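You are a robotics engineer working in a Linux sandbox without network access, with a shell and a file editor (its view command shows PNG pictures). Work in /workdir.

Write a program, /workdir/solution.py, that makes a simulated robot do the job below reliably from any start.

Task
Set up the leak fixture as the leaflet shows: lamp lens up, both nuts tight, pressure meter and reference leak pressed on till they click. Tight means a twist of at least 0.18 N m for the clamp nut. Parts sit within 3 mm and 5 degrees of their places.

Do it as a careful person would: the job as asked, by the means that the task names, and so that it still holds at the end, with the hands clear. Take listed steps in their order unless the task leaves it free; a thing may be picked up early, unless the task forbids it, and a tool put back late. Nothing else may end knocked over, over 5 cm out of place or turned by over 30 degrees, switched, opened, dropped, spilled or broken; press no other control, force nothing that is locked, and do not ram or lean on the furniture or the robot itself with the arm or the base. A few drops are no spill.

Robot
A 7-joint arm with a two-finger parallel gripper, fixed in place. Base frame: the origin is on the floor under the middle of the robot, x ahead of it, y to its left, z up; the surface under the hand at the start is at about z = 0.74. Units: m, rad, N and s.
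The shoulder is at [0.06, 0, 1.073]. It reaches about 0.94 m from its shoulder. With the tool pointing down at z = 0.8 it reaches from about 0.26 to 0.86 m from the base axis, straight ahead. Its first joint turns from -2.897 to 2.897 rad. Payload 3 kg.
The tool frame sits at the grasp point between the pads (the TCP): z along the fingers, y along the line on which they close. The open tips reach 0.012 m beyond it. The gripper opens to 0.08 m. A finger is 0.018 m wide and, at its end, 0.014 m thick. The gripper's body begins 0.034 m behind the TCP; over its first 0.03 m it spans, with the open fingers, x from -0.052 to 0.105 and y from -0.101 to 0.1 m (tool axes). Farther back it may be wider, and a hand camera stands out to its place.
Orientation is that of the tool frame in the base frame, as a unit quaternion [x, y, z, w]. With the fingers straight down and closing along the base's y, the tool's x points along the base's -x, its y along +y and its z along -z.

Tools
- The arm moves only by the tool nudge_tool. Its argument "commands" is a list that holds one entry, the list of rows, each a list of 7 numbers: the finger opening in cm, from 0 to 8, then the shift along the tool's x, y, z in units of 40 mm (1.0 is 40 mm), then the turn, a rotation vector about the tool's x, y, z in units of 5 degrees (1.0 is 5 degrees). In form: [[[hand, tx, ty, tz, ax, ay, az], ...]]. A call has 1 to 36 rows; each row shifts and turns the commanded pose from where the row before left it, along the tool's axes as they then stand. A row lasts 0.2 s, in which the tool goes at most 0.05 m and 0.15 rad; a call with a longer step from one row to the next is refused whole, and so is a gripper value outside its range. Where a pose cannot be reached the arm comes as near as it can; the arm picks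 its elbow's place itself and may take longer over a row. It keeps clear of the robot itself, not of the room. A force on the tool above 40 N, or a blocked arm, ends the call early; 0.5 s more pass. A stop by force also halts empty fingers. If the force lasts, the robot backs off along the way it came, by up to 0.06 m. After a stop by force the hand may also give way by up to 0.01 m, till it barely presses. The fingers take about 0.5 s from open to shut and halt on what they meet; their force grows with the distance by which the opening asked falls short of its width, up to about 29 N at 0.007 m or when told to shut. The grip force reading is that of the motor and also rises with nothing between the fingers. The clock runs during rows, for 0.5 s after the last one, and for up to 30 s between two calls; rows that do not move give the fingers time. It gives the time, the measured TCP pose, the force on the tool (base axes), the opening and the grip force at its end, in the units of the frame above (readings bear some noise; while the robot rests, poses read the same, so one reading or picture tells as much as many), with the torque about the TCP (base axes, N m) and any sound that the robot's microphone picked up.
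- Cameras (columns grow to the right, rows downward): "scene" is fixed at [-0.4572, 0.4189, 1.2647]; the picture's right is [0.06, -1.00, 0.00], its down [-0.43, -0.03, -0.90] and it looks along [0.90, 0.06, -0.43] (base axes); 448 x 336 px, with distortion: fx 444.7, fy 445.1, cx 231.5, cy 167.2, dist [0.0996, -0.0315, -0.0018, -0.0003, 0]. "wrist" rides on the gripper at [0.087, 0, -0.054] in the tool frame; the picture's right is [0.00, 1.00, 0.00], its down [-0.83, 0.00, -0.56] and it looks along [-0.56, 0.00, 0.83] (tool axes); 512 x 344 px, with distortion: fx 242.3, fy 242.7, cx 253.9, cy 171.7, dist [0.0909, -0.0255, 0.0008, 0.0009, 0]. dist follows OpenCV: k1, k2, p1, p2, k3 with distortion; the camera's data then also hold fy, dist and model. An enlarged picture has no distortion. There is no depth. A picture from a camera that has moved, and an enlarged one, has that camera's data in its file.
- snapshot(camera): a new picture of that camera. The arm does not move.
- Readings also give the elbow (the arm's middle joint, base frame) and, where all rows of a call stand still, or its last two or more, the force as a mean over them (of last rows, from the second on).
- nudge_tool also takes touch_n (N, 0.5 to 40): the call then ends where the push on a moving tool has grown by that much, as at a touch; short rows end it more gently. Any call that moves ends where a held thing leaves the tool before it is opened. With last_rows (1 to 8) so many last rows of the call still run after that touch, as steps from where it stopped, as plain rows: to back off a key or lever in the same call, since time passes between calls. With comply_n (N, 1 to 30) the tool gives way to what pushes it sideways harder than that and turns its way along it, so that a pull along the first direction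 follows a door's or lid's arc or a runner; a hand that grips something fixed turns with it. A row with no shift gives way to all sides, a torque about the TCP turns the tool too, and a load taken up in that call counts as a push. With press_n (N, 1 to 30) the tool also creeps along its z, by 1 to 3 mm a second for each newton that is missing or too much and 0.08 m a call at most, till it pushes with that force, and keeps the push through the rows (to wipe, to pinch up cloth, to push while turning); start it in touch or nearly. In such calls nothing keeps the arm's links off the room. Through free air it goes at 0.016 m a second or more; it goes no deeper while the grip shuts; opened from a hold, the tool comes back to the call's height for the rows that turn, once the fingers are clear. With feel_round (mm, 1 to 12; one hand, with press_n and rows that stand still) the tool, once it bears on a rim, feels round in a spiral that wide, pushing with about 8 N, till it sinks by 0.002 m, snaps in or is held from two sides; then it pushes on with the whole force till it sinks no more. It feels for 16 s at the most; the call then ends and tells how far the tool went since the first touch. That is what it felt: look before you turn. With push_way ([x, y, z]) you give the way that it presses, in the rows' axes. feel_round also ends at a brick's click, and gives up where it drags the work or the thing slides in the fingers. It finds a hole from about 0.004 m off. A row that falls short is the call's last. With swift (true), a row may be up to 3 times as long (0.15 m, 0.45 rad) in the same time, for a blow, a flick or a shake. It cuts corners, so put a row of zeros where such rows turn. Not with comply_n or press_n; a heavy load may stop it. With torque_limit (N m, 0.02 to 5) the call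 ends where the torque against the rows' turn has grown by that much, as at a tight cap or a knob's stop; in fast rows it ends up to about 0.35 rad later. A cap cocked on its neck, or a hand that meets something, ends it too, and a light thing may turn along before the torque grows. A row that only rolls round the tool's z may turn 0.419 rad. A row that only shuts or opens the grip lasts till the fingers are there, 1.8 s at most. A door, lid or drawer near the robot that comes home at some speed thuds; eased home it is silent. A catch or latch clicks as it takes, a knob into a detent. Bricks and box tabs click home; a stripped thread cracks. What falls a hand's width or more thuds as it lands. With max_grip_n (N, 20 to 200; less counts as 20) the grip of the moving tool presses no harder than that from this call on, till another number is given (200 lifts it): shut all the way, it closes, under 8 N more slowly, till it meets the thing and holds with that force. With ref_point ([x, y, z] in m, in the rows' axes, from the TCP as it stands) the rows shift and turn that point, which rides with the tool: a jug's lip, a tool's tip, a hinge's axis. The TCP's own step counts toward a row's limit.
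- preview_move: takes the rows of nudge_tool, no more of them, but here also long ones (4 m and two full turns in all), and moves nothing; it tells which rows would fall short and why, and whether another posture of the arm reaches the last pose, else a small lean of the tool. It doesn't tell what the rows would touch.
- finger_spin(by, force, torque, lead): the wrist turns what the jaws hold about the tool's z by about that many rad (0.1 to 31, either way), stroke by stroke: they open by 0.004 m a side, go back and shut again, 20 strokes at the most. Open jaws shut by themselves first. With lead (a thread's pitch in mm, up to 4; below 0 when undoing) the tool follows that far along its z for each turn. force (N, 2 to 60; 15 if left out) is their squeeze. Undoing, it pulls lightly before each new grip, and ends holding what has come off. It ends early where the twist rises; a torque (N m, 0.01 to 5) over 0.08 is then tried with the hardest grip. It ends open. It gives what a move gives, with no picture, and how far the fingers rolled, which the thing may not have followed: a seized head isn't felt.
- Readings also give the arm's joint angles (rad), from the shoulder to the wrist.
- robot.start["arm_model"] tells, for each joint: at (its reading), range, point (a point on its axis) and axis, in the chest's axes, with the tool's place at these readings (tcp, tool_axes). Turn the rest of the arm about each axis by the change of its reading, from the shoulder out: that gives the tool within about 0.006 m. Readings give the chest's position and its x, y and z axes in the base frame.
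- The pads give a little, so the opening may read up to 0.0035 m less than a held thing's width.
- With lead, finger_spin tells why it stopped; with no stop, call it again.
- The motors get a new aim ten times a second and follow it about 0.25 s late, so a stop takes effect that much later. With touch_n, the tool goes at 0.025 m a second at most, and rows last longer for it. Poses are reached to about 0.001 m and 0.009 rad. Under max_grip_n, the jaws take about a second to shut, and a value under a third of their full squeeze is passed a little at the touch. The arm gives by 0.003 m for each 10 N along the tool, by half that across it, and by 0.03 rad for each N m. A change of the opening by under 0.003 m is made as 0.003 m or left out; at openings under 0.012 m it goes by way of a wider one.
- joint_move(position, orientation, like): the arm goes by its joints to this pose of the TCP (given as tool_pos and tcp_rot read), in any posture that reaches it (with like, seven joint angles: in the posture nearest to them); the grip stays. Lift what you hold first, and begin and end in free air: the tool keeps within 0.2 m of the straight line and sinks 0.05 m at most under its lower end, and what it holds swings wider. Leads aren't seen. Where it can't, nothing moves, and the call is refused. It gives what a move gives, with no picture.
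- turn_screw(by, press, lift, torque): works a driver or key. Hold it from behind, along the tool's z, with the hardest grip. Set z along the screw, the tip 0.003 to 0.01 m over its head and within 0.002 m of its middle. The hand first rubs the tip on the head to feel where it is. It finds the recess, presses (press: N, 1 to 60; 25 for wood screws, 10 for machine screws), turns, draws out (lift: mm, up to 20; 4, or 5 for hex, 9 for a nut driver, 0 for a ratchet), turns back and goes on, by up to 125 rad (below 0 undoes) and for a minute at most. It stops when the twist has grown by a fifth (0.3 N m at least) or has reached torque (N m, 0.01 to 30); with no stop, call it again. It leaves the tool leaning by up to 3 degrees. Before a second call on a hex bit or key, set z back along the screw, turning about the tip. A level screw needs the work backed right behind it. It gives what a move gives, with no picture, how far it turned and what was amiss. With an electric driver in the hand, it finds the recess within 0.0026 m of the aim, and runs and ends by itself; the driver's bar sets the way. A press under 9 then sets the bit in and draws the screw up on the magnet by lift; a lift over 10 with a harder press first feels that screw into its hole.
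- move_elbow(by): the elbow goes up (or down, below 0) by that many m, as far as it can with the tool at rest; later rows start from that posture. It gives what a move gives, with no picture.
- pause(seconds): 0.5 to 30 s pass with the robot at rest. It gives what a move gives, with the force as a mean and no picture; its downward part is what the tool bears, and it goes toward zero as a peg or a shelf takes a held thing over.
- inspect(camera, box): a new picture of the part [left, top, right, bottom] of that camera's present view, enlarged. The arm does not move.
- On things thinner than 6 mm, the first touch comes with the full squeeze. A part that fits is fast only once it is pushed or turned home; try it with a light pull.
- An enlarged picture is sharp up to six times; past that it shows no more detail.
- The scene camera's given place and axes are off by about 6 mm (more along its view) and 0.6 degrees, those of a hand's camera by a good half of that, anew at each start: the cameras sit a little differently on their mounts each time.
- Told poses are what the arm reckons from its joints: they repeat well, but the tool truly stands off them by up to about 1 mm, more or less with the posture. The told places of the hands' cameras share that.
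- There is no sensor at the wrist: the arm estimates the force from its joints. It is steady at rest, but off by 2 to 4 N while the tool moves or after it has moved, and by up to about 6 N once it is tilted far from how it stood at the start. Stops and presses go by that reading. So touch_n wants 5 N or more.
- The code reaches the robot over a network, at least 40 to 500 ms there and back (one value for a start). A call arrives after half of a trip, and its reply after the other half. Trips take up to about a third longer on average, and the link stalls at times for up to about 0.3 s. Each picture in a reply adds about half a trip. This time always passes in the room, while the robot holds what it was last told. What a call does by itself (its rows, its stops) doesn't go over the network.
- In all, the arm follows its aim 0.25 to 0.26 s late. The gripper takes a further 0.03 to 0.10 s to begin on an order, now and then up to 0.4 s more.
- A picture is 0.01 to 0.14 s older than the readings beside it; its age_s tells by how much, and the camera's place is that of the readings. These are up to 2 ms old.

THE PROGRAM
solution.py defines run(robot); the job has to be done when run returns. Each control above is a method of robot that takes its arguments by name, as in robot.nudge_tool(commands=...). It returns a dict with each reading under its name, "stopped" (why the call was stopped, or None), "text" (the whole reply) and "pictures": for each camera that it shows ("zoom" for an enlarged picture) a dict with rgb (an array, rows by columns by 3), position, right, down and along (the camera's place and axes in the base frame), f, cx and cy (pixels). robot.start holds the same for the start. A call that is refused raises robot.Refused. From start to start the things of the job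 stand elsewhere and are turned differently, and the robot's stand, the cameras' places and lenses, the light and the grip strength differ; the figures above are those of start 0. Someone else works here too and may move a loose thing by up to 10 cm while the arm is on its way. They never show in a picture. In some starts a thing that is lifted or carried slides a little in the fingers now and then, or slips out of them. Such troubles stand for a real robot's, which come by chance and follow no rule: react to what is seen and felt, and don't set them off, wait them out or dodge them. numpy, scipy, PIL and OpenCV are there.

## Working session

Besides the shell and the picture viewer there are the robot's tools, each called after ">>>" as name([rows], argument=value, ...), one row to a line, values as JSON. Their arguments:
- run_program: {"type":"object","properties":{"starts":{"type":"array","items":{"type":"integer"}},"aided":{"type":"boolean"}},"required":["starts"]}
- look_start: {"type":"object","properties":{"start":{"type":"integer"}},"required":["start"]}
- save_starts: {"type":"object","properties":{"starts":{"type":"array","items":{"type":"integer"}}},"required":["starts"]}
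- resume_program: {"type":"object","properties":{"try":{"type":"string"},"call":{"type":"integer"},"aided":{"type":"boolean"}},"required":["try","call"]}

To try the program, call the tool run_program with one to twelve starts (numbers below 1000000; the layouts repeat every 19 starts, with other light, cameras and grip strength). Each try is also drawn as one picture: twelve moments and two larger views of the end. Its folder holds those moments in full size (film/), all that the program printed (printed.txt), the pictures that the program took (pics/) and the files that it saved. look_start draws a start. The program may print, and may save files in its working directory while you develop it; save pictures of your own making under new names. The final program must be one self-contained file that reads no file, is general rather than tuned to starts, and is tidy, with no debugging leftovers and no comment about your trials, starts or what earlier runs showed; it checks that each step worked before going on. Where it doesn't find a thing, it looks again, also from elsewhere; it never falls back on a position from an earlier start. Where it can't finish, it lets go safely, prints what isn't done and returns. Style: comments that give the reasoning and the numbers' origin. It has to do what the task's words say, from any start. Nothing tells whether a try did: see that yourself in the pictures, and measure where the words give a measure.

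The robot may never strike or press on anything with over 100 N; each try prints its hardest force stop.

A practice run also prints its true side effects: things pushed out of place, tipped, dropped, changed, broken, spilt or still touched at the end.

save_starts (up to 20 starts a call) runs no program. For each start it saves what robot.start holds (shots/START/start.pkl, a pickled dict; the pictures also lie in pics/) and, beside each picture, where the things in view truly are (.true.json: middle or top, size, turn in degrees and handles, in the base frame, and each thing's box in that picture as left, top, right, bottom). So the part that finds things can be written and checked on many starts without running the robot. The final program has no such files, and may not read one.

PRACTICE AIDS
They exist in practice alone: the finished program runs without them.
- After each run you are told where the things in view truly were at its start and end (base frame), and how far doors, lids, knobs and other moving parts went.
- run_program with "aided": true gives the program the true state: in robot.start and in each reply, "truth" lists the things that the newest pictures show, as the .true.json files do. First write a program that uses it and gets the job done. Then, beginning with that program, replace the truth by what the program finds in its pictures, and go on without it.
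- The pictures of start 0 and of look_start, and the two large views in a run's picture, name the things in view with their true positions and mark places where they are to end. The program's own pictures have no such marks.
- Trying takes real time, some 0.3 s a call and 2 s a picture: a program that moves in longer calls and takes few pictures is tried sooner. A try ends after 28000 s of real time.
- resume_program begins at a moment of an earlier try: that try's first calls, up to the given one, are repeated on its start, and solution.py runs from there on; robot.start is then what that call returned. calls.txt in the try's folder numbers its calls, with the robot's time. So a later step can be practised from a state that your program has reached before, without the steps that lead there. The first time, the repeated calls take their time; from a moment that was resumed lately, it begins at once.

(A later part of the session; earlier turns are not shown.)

View /workdir/runs/083_start190/film.png

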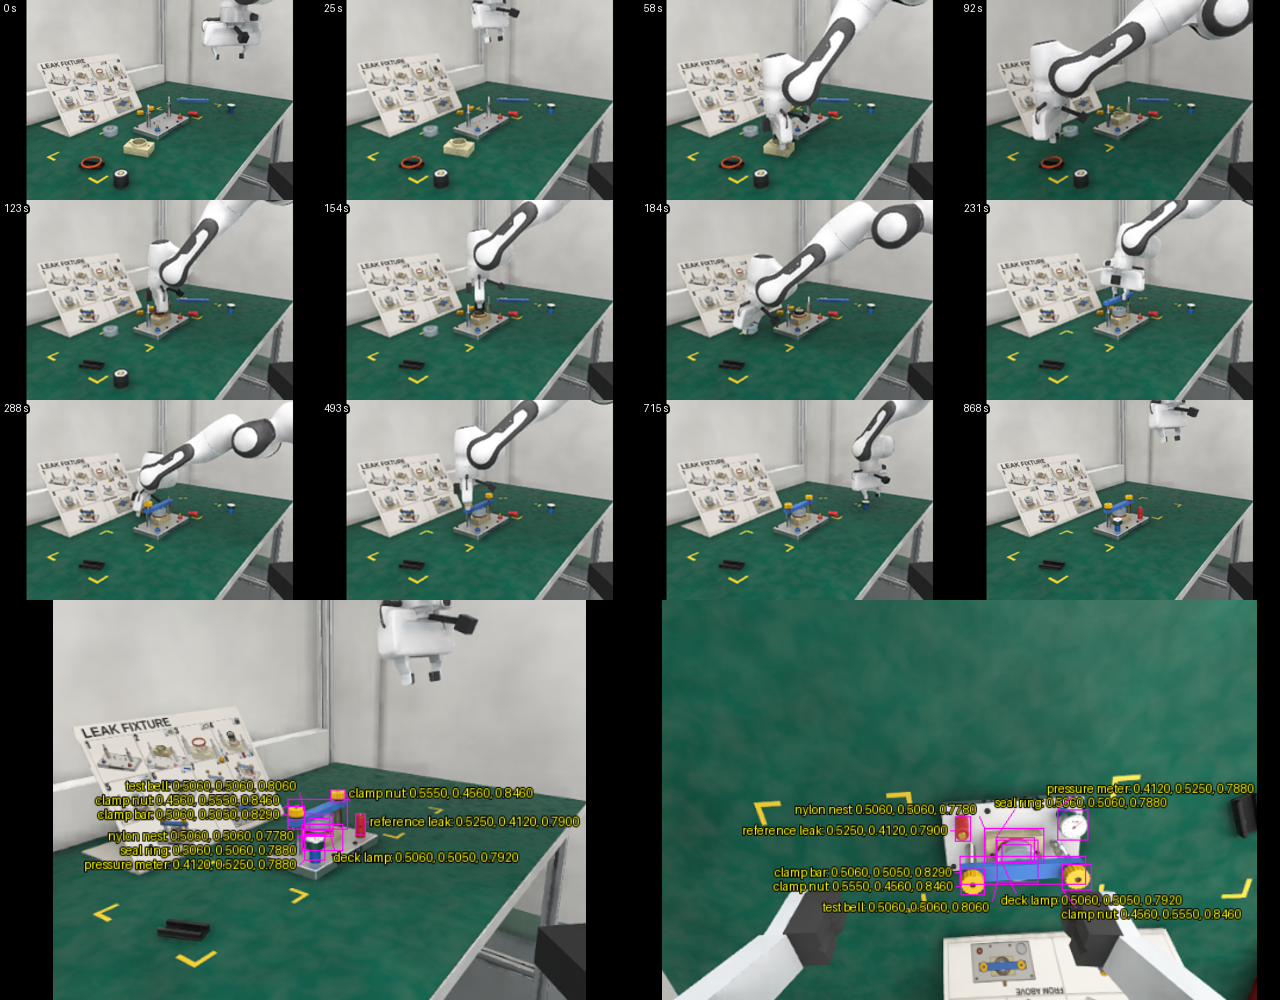

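View /workdir/runs/083_start192/film.png

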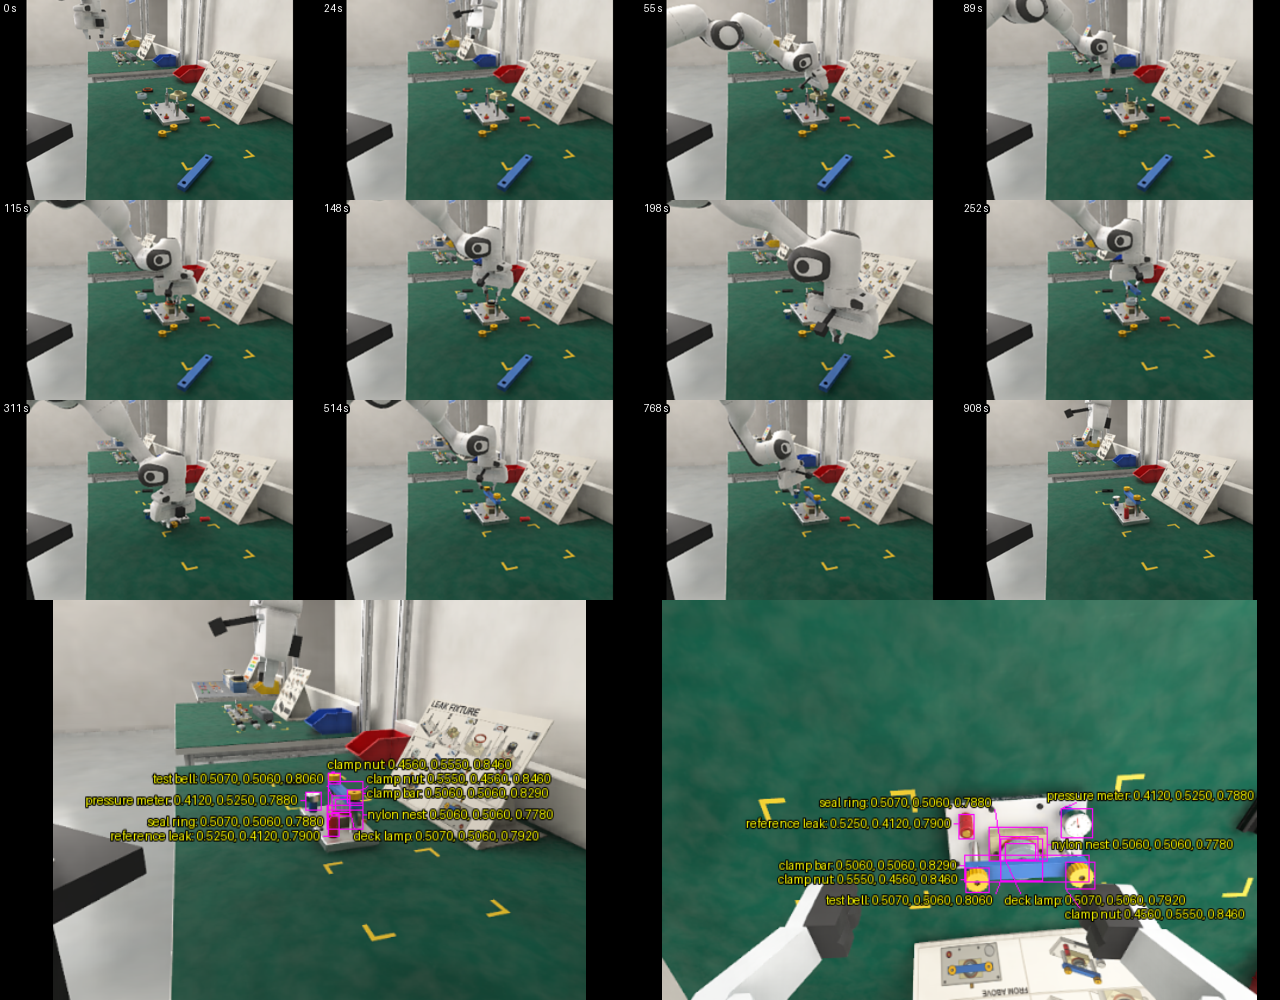

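```bash
cd /workdir && ls runs/083_start190 && head -c 1500 runs/083_start190/calls.txt; for s in 188 189 190 191 192 193 194 195 196 197 198 199; do echo -n "$s: "; grep -ciE "snap|click" runs/083_start$s/calls.txt; done
```

```text
calls.txt
film
film.png
pics
printed.txt
solution.py
1 0.2 s inspect
2 3.1 s nudge_tool
3 3.5 s inspect
4 4.1 s inspect
5 4.8 s inspect
6 5.4 s inspect
7 7.8 s nudge_tool
8 8.1 s inspect
9 9.0 s inspect
10 12.2 s inspect
11 13.4 s inspect
12 15.2 s inspect
13 17.0 s inspect
14 18.9 s inspect
15 21.2 s inspect
16 23.3 s inspect
17 25.3 s inspect
18 27.4 s inspect
19 31.3 s nudge_tool
20 31.6 s inspect
21 32.8 s inspect
22 40.3 s nudge_tool
23 40.7 s inspect
24 42.1 s inspect
25 44.0 s inspect
26 52.0 s nudge_tool
27 52.4 s inspect
28 53.1 s inspect
29 55.0 s nudge_tool
30 57.6 s nudge_tool
31 58.0 s inspect
32 60.1 s nudge_tool
33 61.6 s nudge_tool
34 62.0 s inspect
35 70.0 s nudge_tool
36 70.3 s inspect
37 71.1 s inspect
38 72.9 s nudge_tool
39 73.2 s inspect
40 76.7 s nudge_tool
41 77.1 s inspect
42 78.6 s nudge_tool
43 80.8 s nudge_tool
44 82.7 s nudge_tool
45 83.1 s inspect
46 92.2 s nudge_tool
47 92.5 s inspect
48 93.2 s inspect
49 96.1 s nudge_tool
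50 96.5 s inspect
51 98.7 s nudge_tool
52 100.7 s nudge_tool
53 101.9 s nudge_tool
54 103.6 s nudge_tool
55 106.2 s nudge_tool
56 107.7 s nudge_tool
57 108.1 s inspect
58 114.9 s nudge_tool
59 115.2 s inspect
60 115.9 s inspect
61 118.5 s nudge_tool
62 118.8 s inspect
63 120.1 s nudge_tool
64 120.5 s inspect
65 123.2 s nudge_tool
66 124.9 s nudge_tool
67 126.0 s nudge_tool
68 127.7 s nudge_tool
69 129.6 s nudge_tool
70 130.0 s inspect
71 135.8 s nudge_tool
72 136.1 s inspect
73 136.8 s inspect
74 138.6 s nudge_tool
75 141.2 s nudge_tool
76 141.6 s inspect
77 143.0 s nudge_tool
7188: 0
189: 0
190: 0
191: 0
192: 0
193: 0
194: 0
195: 0
196: 0
197: 0
198: 0
199: 0
```

```bash
cd /workdir && sed -n 1,520p solution.py
```

```text
"""Set up the leak fixture as its leaflet shows.

The leaflet's order is: nest on the dowels, seal ring round its collar, lamp in the nest with the lens up, bell, bar
over the studs, both nuts tight, pressure meter on the blue port and reference leak on the red one.

Every part has to go onto guides with about 2 mm of lead-in, which is less than the cameras' told places are off by.
So the hand camera is first calibrated on the fingers, and each thing is measured by fitting its outline to an
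enlarged picture from close by: before it is taken, in the fingers, over its place, and after it is let go. A step
that this doesn't bear out is started over: a part that has been moved or has fallen is looked for again, and
righted if it has tumbled.
"""
import copy
import itertools
from dataclasses import dataclass
from functools import partial

import cv2
import numpy as np
from scipy.ndimage import gaussian_filter1d
from scipy.spatial.transform import Rotation

# ---------------------------------------------------------------------------
# Geometry. Lengths are millimetres and angles degrees throughout; the robot's
# metres are converted where they come in and go out. Poses are 4 x 4 matrices.
# ---------------------------------------------------------------------------

UP = np.array([0.0, 0.0, 1.0])


def shift(x=0.0, y=0.0, z=0.0):
    pose = np.eye(4)
    pose[:3, 3] = x, y, z
    return pose


def turn(x=0.0, y=0.0, z=0.0):
    """The pose of a rotation vector."""
    pose = np.eye(4)
    pose[:3, :3] = Rotation.from_rotvec([x, y, z], degrees=True).as_matrix()
    return pose


def step(six):
    """The pose of three shifts and a rotation vector."""
    return shift(*six[:3]) @ turn(*six[3:])


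def six_of(pose):
    return np.r_[pose[:3, 3], Rotation.from_matrix(pose[:3, :3]).as_rotvec(degrees=True)]


def inv(pose):
    return np.linalg.inv(pose)


def apply(pose, points):
    return np.asarray(points, float) @ pose[:3, :3].T + pose[:3, 3]


def unit(vectors):
    return vectors / np.maximum(np.linalg.norm(vectors, axis=-1, keepdims=True), 1e-9)


def bearing(vector):
    """The level direction of a vector, from the x axis; `heading` is the reverse."""
    return np.degrees(np.arctan2(vector[1], vector[0]))


def heading(angle):
    return np.array([np.cos(np.radians(angle)), np.sin(np.radians(angle)), 0.0])


def wrap(angle, period=360.0):
    return (angle + period / 2) % period - period / 2


def tilt_of(pose):
    """How far the z axis of a pose leans from upright."""
    return float(np.degrees(np.arccos(np.clip(pose[2, 2], -1, 1))))


def is_lying(pose):
    """Neither upright nor upside down. No part stays put at a lean under 20 degrees."""
    return 20 < tilt_of(pose) < 160


def gap(a, b):
    """The level distance between two poses."""
    return np.linalg.norm(a[:2, 3] - b[:2, 3])


# ---------------------------------------------------------------------------
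# Outlines. Each thing is described by the edges that a camera at `eye` (in the
# thing's own frame, z up from its foot) sees of it. An edge is a table with one
# row per point: place, tangent, outward direction, and the mix of red, green
# and blue that falls off outward across it. All sizes are measured on enlarged
# pictures from the calibrated hand camera, to about 0.2 mm.
# ---------------------------------------------------------------------------

LIGHT = np.array([0.33, 0.33, 0.33])
DARK = -LIGHT
RED = np.array([0.5, -0.5, 0.0])
BLUE = np.array([-0.5, 0.0, 0.5])
ORANGE = np.array([0.6, -0.3, -0.3])
YELLOW = np.array([0.4, 0.2, -0.6])
EITHER = np.zeros(3)  # any change of colour: the ground behind the edge varies
CLOSE = 220.0  # from farther off, edges under a millimetre apart run together

# In the fixture's frame, with heights over the mat:
POST_X, STUD_TOP, BAR_SEAT = 70.0, 112.3, 80.6
PLATE_TOP, DOWEL_TOP = 20.0, 37.6
PORT_X, PORT_Y, PORT_TOP, NIPPLE_TOP = 80.0, -52.0, 28.0, 42.0
# Over the thing's own foot:
NEST_DECK, NEST_TOP, NEST_FLOOR = 25.4, 37.0, 14.6
RING_HEIGHT, REST_HEIGHT = 4.6, 13.4


def edge(points, tangents, outward, colour):
    return np.hstack(np.broadcast_arrays(points, tangents, outward, colour))


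def rim(radius, z, colour, eye, half=None, at=(0.0, 0.0), count=40):
    """A level circle, or its half that is 'near' to the eye or 'far' from it."""
    angles = np.linspace(0, 2 * np.pi, count, endpoint=False)
    outward = np.stack([np.cos(angles), np.sin(angles), 0 * angles], 1)
    points = radius * outward + [*at, z]
    rows = edge(points, np.cross(UP, outward), outward, colour)
    if half is None:
        return rows
    facing = np.sum(outward * unit((eye - points) * [1, 1, 0]), 1)
    return rows[facing > 0.15 if half == 'near' else facing < -0.15]


def line(a, b, outward, colour, count):
    a, b = np.array(a, float), np.array(b, float)
    return edge(a + np.linspace(0.07, 0.93, count)[:, None] * (b - a), unit(b - a), outward, colour)


def flanks(radius, low, high, colour, eye, at=(0.0, 0.0), count=8):
    """The two straight sides of a cylinder's silhouette."""
    toward = eye[:2] - at
    spread = np.degrees(np.arccos(min(radius / np.linalg.norm(toward), 1.0)))
    sides = [heading(bearing(toward) + way * spread) for way in (1, -1)]
    return np.vstack([line(radius * s + [*at, low], radius * s + [*at, high], s, colour, count) for s in sides])


def drum(radius, low, high, colour, eye, at=(0.0, 0.0), count=40):
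    """The two round ends of a cylinder's silhouette."""
    return np.vstack([rim(radius, low, colour, eye, 'near' if eye[2] > low else 'far', at, count),
                      rim(radius, high, colour, eye, 'far' if eye[2] > high else 'near', at, count)])


def past(rows, eye, radius, *levels):
    """Those of some edges that the eye sees past level discs round the axis."""
    way = (np.array(levels)[:, None] - rows[:, 2]) / (eye[2] - rows[:, 2] + 1e-9)
    crossing = rows[:, :2] + way[..., None] * (eye[:2] - rows[:, :2])
    return rows[~((way > 0) & (way < 1) & (np.linalg.norm(crossing, axis=-1) < radius)).any(0)]


def steepness(eye, z):
    """How steeply the eye looks down on a level: 0 from the side, below 0 from underneath."""
    return (eye[2] - z) / np.linalg.norm(eye[:2])


def block(corner, low, colour, eye):
    """The silhouette of a block round the z axis, and the edges between its faces that are in good view."""
    middle = UP * (corner[2] + low) / 2
    half, rows = corner - middle, []
    for first, second, along in (np.roll(np.eye(3), k, 0) for k in range(3)):
        for a, b in itertools.product((first, -first), (second, -second)):
            centre = middle + (a + b) * (half - 0.17 * along[2])  # the upright edges are a little rounded
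            less, more = np.sort(np.array([a, b]) @ unit(eye - centre))
            shown = min(1.0, 2 * np.linalg.norm(np.cross(along, unit(eye - centre))))  # next to nothing, end on
            count = int(shown * along @ half / (6.0 if less > 0 else 3.0)) + 1
            if count > 1 and (less < 0 < more or less > 0.25):
                rows.append(line(centre - along * half, centre + along * half, a + b, colour * (less < 0), count))
    return np.vstack(rows)


def bores(radius, x, low, high, eye, count):
    """The mouths of two holes through a block, on whichever of its faces is in view."""
    levels = [high] if steepness(eye, high) > 0.1 else [low] if steepness(eye, low) < -0.1 else []
    return [rim(radius, z, DARK, eye, at=(side * x, 0), count=count) for z in levels for side in (1, -1)]


def finger_outline(opening):
    """In the tool frame: the crisp edges of the pale fingers and their dark pads, from the pads' faces."""
    edges = (((8.22, 9.42, 12.0), (8.37, 9.37, -4.2), (0, -1, 0), LIGHT),
             ((8.2, 14.32, 10.5), (8.46, 14.32, -4.8), (0, 1, 0), LIGHT),
             ((8.9, 7.99, -5.21), (-9.35, 7.97, -5.21), (0, -1, 0), LIGHT),
             ((8.57, 15.18, -4.61), (9.9, 25.04, -21.51), (0, 1, 0), LIGHT),
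             ((-9.44, 7.75, -4.93), (-10.32, 13.04, -13.95), (0, -1, 0), LIGHT),
             ((6.5, 10.1, 12.03), (6.26, 13.59, 12.21), (0, 0, 1), LIGHT),
             ((-8.01, 2.0, -5.3), (-8.23, 8.0, -5.35), (-1, 0, 0), DARK))
    rows = np.vstack([line(a, b, outward, colour, 14) for a, b, outward, colour in edges])
    rows[:, 1] += opening / 2
    return np.vstack([rows, rows * ([1, -1, 1] * 3 + [1, 1, 1])])


def fixture_outline(eye):
    """Origin under the centre hole, x from the blue port to the red one, y toward the leaflet."""
    rows = [rim(2.85, PLATE_TOP, DARK, eye, count=12)]
    for side, colour in ((1, RED), (-1, BLUE)):
        rows += [drum(4.7, 20.6, 23.6, DARK, eye, at, 20) for at in ((side * 38, -66), (side * 100, 34))]
        rows.append(drum(10.63, 20.8, 27.35, colour, eye, (side * PORT_X, PORT_Y), 28))
    for a, b, outward in (((110, -77.7), (110, 44.1), (1, 0, 0)), ((-110, -77.7), (-110, 44.1), (-1, 0, 0)),
                          ((-110, -77.7), (110, -77.7), (0, -1, 0)), ((-110, 44.1), (110, 44.1), (0, 1, 0))):
        if (eye - [*a, 0]) @ outward < 0:  # only the far edges stand clean against the mat
            rows.append(line([*a, PLATE_TOP], [*b, PLATE_TOP], outward, LIGHT, 14))
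    return np.vstack(rows)


def leaflet_outline(eye):
    """The foot of the leaflet and the lowest part of its sides; z runs up the sheet."""
    return np.vstack([line((-210, 0, 0), (210, 0, 0), (0, 0, -1), LIGHT, 24)]
                     + [line((x, 0, 0), (x, 0, 80), (x / 210, 0, 0), LIGHT, 10) for x in (-210, 210)])


def nest_outline(eye):
    """The block with its dowel holes, as seen past the collar; the collar's chamfered mouth, or its side."""
    rows = np.vstack([block((44, 29, NEST_DECK), 0.5, EITHER, eye), *bores(3.6, 35, 0.3, NEST_DECK, eye, 16)])
    rows, steep = [past(rows, eye, 25.5, 29.0, 33.0, NEST_TOP)], steepness(eye, NEST_TOP)
    if steep > 0.1:
        rows += [rim(22.4, 36.4, DARK, eye, 'near'), rim(21.9, 35.5, DARK, eye, 'far')]
    if -0.7 < steep < 0.2:
        rows.append(rim(24.7, 36.8, EITHER, eye, 'near' if steep < 0 else 'far'))
    return np.vstack(rows)


def ring_outline(eye):
    """The outside and the inside of its wall."""
    return np.vstack([drum(29.4, 0.3, RING_HEIGHT, ORANGE, eye, count=48),
                      rim(25.4, RING_HEIGHT, -ORANGE, eye, 'near', count=48),
                      rim(25.4, 0.3, -ORANGE, eye, 'far', count=48)])


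def lamp_outline(eye):
    """The black body, and the lens with its yellow chip. Seen at a flat angle, an end glares all over."""
    steep = steepness(eye, 34)
    rows = [drum(20.8, 0.4, 33.6, EITHER, eye, count=28)]
    if steep > 0.05:
        rows += [rim(16.4, 32.8, LIGHT, eye, 'far'), rim(16.4, 34.1, LIGHT, eye, 'near'),
                 rim(5.0, 33.6, YELLOW, eye, count=20) if steep > 0.5 else rim(20.0, 34.0, LIGHT, eye, 'near')]
    if -2 < steep < 0.5:
        rows.append(flanks(21.0, 1, 33, EITHER, eye))
    if steepness(eye, 0) < -0.1:
        rows.append(rim(20.0, 0.0, EITHER, eye, 'near', count=16))
    return np.vstack(rows)


def bell_outline(eye):
    """The glass, which looks darker along its lowest 3.7 mm, and the steel boss on it."""
    rows = [rim(29.05, 3.7, EITHER, eye, 'near', count=48), flanks(29.05, 4, 24, EITHER, eye, count=4)]
    if eye[2] < 30:
        rows += [drum(28.9, 0.1, 25.2, EITHER, eye, count=48), rim(29.05, 0.0, EITHER, eye, 'near', count=32)]
        if steepness(eye, 0) < -0.3:
            rows.append(rim(26.5, 0.0, EITHER, eye, count=48))
        return np.vstack(rows)
    rows += [rim(28.7, 25.2, EITHER, eye, 'far', count=48), rim(11.64, 29.45, EITHER, eye, 'far')]
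    if np.linalg.norm(eye) < CLOSE:
        rows += [rim(radius, z, colour, eye, 'near', count=32) for radius, z, colour in (
            (29.05, 0.0, EITHER), (29.05, 25.1, EITHER), (11.6, 26.1, DARK), (11.15, 29.9, EITHER))]
    return np.vstack(rows)


def bar_outline(eye):
    """It is the same either way up."""
    return np.vstack([block((85.9, 12, 13.9), 0.4, BLUE, eye), *bores(5.75, POST_X, 0.1, 13.9, eye, 24)])


def nut_outline(eye):
    """18 teeth between radii 14.8 and 16.1 on a brass boss 6.4 high, and the bore."""
    corners = np.array([(16.14, 14.84)[k % 2] * heading(10 * k) for k in range(37)])
    middles, tangents = (corners[1:] + corners[:-1]) / 2, unit(np.diff(corners, axis=0))
    facing, steep = np.sum(unit(middles) * unit((eye - middles) * [1, 1, 0]), 1), steepness(eye, 20)
    rows = [edge(middles + z * UP, tangents, np.cross(tangents, UP), YELLOW)[side * np.sign(eye[2] - z) * facing > 0.35]
            for z, side in ((6.4, 1), (19.35, -1))]
    if steep > 0.1:  # from straight above, light shows through the bore
        rows.append(rim(4.23, 19.72, DARK if steep < 3 else EITHER, eye, count=32))
    if -1 < steep < 0.5:
        boss = np.vstack([flanks(9.0, 0.5, 6, EITHER, eye, count=3), rim(8.9, 0.4, EITHER, eye, 'near', count=28)])
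        rows += [flanks(16.0, 6.4, 19.35, YELLOW, eye, count=5), past(boss, eye, 16.0, 6.4)]
    if steepness(eye, 0) < -0.1:
        rows = [past(np.vstack(rows), eye, 9.3, 0.0, 3.0), rim(8.9, 0.4, EITHER, eye, 'far', count=28),
                rim(4.2, 0.8, DARK, eye, 'far', count=32)]
    return np.vstack(rows)


def meter_outline(eye):
    """The white dial, its black hub and the steel case, whose side mirrors the mat if it is seen steeply.
    The blue foot, which from above merges with its port, counts only from the side and from underneath."""
    steep, close = steepness(eye, 40), np.linalg.norm(eye) < CLOSE
    rows = [rim(18.9, 38.3, EITHER, eye, 'near')] if steep > -0.7 else []
    if close or steep < 0.5:
        rows.append(rim(18.8, 24.1, EITHER, eye, 'near'))
    if steep > 0.15:
        rows.append(rim(1.77, 39.7, DARK, eye, count=16))
        rows += ([rim(16.94, 39.6, LIGHT, eye, count=48), rim(17.8, 39.2, DARK, eye, 'near')] if close
                 else [rim(18.1, 39.0, LIGHT, eye, 'far', count=48)])
    if steep < 0.5:
        foot = np.vstack([rim(11.0, 0.5, BLUE, eye, 'near' if eye[2] > 0 else 'far'), flanks(11.0, 1, 18, BLUE, eye)])
        rows += [past(foot, eye, 19.0, 24.0), flanks(18.9, 24.5, 38, EITHER, eye, count=3)]
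    if steepness(eye, 0) < -0.2:
        rows += [past(rim(18.8, 24.1, EITHER, eye, 'far'), eye, 11.3, 0.0, 6.0, 12.0, 18.0),
                 rim(4.85, 1.0, DARK, eye, count=20)]
    return np.vstack(rows)


def leak_outline(eye):
    """z runs from the socket's mouth to the brass tip. Seen end on, the mouth merges with its port."""
    end_on = steepness(eye, 40) > 2
    shoulder = (10.4, 39.1) if abs(steepness(eye, 40)) > 1 else (9.5, 40.0)  # the two edges of a chamfer
    rows = [rim(*shoulder, RED, eye, 'far' if eye[2] > 40 else 'near')]
    if eye[2] > 60 and np.linalg.norm(eye) < CLOSE:  # the tip, the shoulder, and the groove between the halves
        rows += [rim(5.95, 43.1, -RED, eye, None if end_on else 'near'), rim(10.45, 38.9, EITHER, eye, 'near'),
                 rim(10.45, 19.0, LIGHT, eye, 'near', count=60), rim(11.0, 18.8, DARK, eye, 'near', count=60)]
    if not end_on:
        rows += [flanks(11.0, 1, 18, RED, eye, count=10), flanks(10.5, 20, 39, RED, eye, count=10),
                 rim(11.0, 0.5, RED, eye, 'near' if eye[2] > 0 else 'far')]
    return np.vstack(rows)


# ---------------------------------------------------------------------------
# Solids, for keeping clear of things, and the table of parts.
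# ---------------------------------------------------------------------------

class Solid:
    """A box or an upright cylinder, with points every 5 mm along its edges."""

    def __init__(self, low, high, is_round=False, pose=np.eye(4)):
        low, high = np.array(low, float), np.array(high, float)
        self.pose, self.half = pose @ shift(*(low + high) / 2), np.abs(high - low) / 2
        self.rounding = self.half[0] if is_round else 0.0
        if is_round:
            plan = np.array([heading(angle) for angle in range(0, 360, 30)]) * self.half
        else:
            plan = np.array([[1, 1, 0], [-1, 1, 0], [-1, -1, 0], [1, -1, 0]]) * self.half
        foot, top = plan - UP * self.half, plan + UP * self.half
        ends = [*zip(foot, top), *zip(foot, np.roll(foot, 1, 0)), *zip(top, np.roll(top, 1, 0))]
        self.cloud = np.vstack([np.linspace(a, b, int(np.linalg.norm(b - a) / 5) + 2)[:-1] for a, b in ends])

    def at(self, pose):
        other = copy.copy(self)
        other.pose = pose @ self.pose
        return other

    def points(self):
        return apply(self.pose, self.cloud)

    def grown(self, margin):
        return apply(self.pose, self.cloud * (1 + margin / self.half))

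    def distances(self, points):
        """Below zero inside."""
        beyond = np.abs((points - self.pose[:3, 3]) @ self.pose[:3, :3]) - self.half
        side = np.hypot((beyond[..., 0] + self.rounding).clip(0), (beyond[..., 1] + self.rounding).clip(0))
        side += np.minimum(beyond[..., :2].max(-1) + self.rounding, 0) - self.rounding
        return np.hypot(side.clip(0), beyond[..., 2].clip(0)) + np.minimum(np.maximum(side, beyond[..., 2]), 0)

    def distance(self, points):
        return self.distances(points).min()


def cylinder(radius, low, high, x=0.0, y=0.0, pose=np.eye(4)):
    return Solid((x - radius, y - radius, low), (x + radius, y + radius, high), True, pose)


def placed(solids, pose):
    return [solid.at(pose) for solid in solids]


def surround(solids, margin):
    return np.vstack([solid.grown(margin) for solid in solids])


def lowest(solids):
    return min(solid.points()[:, 2].min() for solid in solids)


def clearance(moving, standing, enough):
    """The least distance between two sets of solids, told up to `enough`."""
    least = enough
    for a, b in itertools.product(moving, standing):
        if np.linalg.norm(a.pose[:3, 3] - b.pose[:3, 3]) < np.linalg.norm(a.half) + np.linalg.norm(b.half) + least:
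            least = min(least, a.distance(b.points()), b.distance(a.points()))
    return least


def hidden(points, eye, solids):
    """For each point, whether one of the solids stands within 120 mm of it on the way to the eye."""
    reach = np.minimum(np.geomspace(2.5, 120, 30), np.linalg.norm(eye - points, axis=1)[:, None])
    rays = points[:, None] + reach[..., None] * unit(eye - points)[:, None]
    near = [solid for solid in solids if solid.distance(points) < 120]
    return np.any([solid.distances(rays).min(1) < 0 for solid in near] + [np.zeros(len(points), bool)], 0)


def unhidden(outline, pose, solids):
    """The outline of a thing at about this pose, less what the solids hide of it."""
    solids = placed([solid for solid in solids if solid.distance(pose[None, :3, 3]) < 150], inv(pose))

    def seen(eye):
        rows = outline(eye)
        return rows[~hidden(rows[:, :3], eye, solids)]
    return seen


def finger_boxes(narrow, wide):
    """The room that the fingers take between two openings, as pairs of corners in the tool frame: the tips,
    18 by 14 mm by the robot's description, and the wider arms behind them."""
    boxes = []
    for side in (1, -1):
        boxes.append([[-9, side * narrow / 2, -7], [9, side * (wide / 2 + 14.5), 12]])
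        boxes.append([[-11, side * (narrow / 2 + 8), -36], [11, side * (wide / 2 + 26), -5]])
    return np.sort(np.array(boxes, float), axis=1)


def fingers(narrow, wide):
    return [Solid(*box) for box in finger_boxes(narrow, wide)]


# In the tool frame, measured on the scene camera's pictures: the gripper's body, the black box on
# it, the camera and its stalk, and the last link.
HAND = [Solid((-22, -101, -60), (22, 101, -34)), Solid((-33, -103, -105), (33, 103, -60)),
        Solid((-52, -18, -82), (-28, 18, -41)),
        Solid((-15, -14, -28), (15, 14, 1), pose=shift(86.7, 0, -53.3) @ turn(y=-34.2)),
        Solid((-31, -10, -9), (31, 10, 9), pose=shift(55, 0, -80) @ turn(y=-20)),
        cylinder(62, -260, -105)]
# The two links of the wrist, about the point 207 mm behind the TCP; x points back toward the shoulder.
WRIST = [cylinder(60, -135, 135, pose=shift(x=88) @ turn(x=90))]

# The plate and the brass fitting behind it; on each side a post, its stud, a dowel, a port and its nipple.
FIXTURE = [Solid((-110, -78, 0), (110, 44, PLATE_TOP)), Solid((-7, 44, 3), (7, 62, 17))] + [
    cylinder(radius, low, high, side * x, y) for side in (1, -1) for radius, low, high, x, y in (
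        (9, PLATE_TOP, BAR_SEAT, POST_X, 0), (5, BAR_SEAT, STUD_TOP, POST_X, 0), (3, PLATE_TOP, DOWEL_TOP, 35, 0),
        (11, PLATE_TOP, PORT_TOP, PORT_X, PORT_Y), (4.5, PORT_TOP, NIPPLE_TOP, PORT_X, PORT_Y))]
LEAFLET, LEAFLET_LEAN = [Solid((-212, 0, 0), (212, 10, 295))], 25.0
SEAL_REST = [Solid((-35, -15, 0), (35, 15, REST_HEIGHT))]


@dataclass(eq=False)
class Kind:
    """A kind of part. Its sizes are those of its outline, and its rests follow from them."""
    name: str
    outline: object
    solids: list
    colours: tuple   # what shows of it from above ...
    area: float      # ... over about so many mm^2
    level: float     # ... at about this height over the mat
    span: float      # its least width seen from above
    period: float    # it looks the same after this turn about its z; 0 if it is round
    width: float     # between the pads
    waist: float     # the pads' middle along its z
    rests: tuple     # its pose from the point on the mat under it: as it is laid out, then as it may fall

    def height(self):
        return surround(self.solids, 0)[:, 2].max()


def toppled(tilt, middle, height, spin=0.0):
    """A rest in which a part leans by `tilt`, and the point `middle` along its z is `height` over the mat."""
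    return shift(z=height) @ turn(y=tilt) @ shift(z=-middle) @ turn(z=spin)


UPRIGHT = np.eye(4)
# A waist leaves the fingertips 2 mm over whatever is beside the part when it is home; only the lamp is
# held deeper, and slides the last of the way. The nest is held by its collar, the soft ring by its wall.
NEST = Kind('nest', nest_outline, [Solid((-44, -29, 0), (44, 29, NEST_DECK)), cylinder(24.9, NEST_DECK, NEST_TOP)],
            ('cream',), area=5100, level=15, span=50, period=180, width=49.8, waist=32.5,
            rests=(UPRIGHT, toppled(90, 12.7, 44), toppled(90, 12.7, 29, 90), toppled(180, 18.5, 18.5)))
RING = Kind('seal ring', ring_outline, [cylinder(29.4, 0, RING_HEIGHT)],
            ('orange',), area=700, level=16, span=59, period=0, width=4.0, waist=1.5,
            rests=(shift(z=REST_HEIGHT), UPRIGHT, toppled(21, 0, 10.5), toppled(33, 0, 16)))
LAMP = Kind('lamp', lamp_outline, [cylinder(20.9, 0, 34)],
            ('grey', 'black', 'cream'), area=1400, level=19, span=36, period=0, width=41.8, waist=25.0,
            rests=(UPRIGHT, toppled(90, 17, 21), toppled(180, 17, 17)))
BELL = Kind('bell', bell_outline, [cylinder(29, 0, 24.6), cylinder(12, 24.6, 30)],
            ('grey',), area=2600, level=14, span=45, period=0, width=58.0, waist=13.0,
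            rests=(UPRIGHT, toppled(90, 12.6, 29), toppled(180, 15, 11)))
BAR = Kind('bar', bar_outline, [Solid((-86, -12, 0), (86, 12, 14))],
           ('blue',), area=4000, level=7, span=24, period=180, width=24.0, waist=7.0,
           rests=(UPRIGHT, toppled(90, 7, 12, 90)))
NUT = Kind('nut', nut_outline, [cylinder(9, 0, 6.4), cylinder(15.9, 6.4, 20)],
           ('yellow',), area=750, level=13, span=26, period=20, width=31.5, waist=11.0,
           rests=(UPRIGHT, toppled(38, 10, 13), toppled(90, 10, 16), toppled(180, 10, 10)))
METER = Kind('pressure meter', meter_outline, [cylinder(11, 0, 22), cylinder(19, 22, 39)],
             ('grey', 'blue'), area=1100, level=28, span=28, period=0, width=38.0, waist=28.0,
             rests=(UPRIGHT, toppled(71, 19.5, 16.6), toppled(90, 19.5, 19), toppled(180, 19.5, 19.5)))
LEAK = Kind('reference leak', leak_outline, [cylinder(11, 0, 44)],
            ('red',), area=850, level=11, span=21, period=0, width=21.5, waist=21.0,
            rests=(toppled(91.3, 20, 10.85), UPRIGHT))
KINDS = (NEST, RING, LAMP, BELL, BAR, NUT, METER, LEAK)


# ---------------------------------------------------------------------------
# Pictures, and fitting outlines to them.
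# ---------------------------------------------------------------------------

def box_corners(box):
    return np.array(list(itertools.product(*np.transpose(box))), float)


def camera_pose(data):
    pose = shift(*(1000 * np.array(data['position'])))
    pose[:3, :3] = Rotation.from_matrix(np.stack([data['right'], data['down'], data['along']], 1)).as_matrix()
    return pose


def edge_strength(slope, colour):
    return np.where(colour.any(-1), -np.sum(slope * colour, -1), np.linalg.norm(slope, axis=-1) / np.sqrt(3))


class Picture:
    """An enlarged picture: those have no distortion, so a pinhole describes them."""

    def __init__(self, data, tool=None, opening=None):
        self.rgb = data['rgb'].astype(np.float32)
        self.f, self.centre = data['f'], np.array([data['cx'], data['cy']])
        self.told = self.camera = camera_pose(data)
        self.tool, self.opening = tool, opening
        self.clear = np.ones(self.rgb.shape[:2], np.uint8)
```

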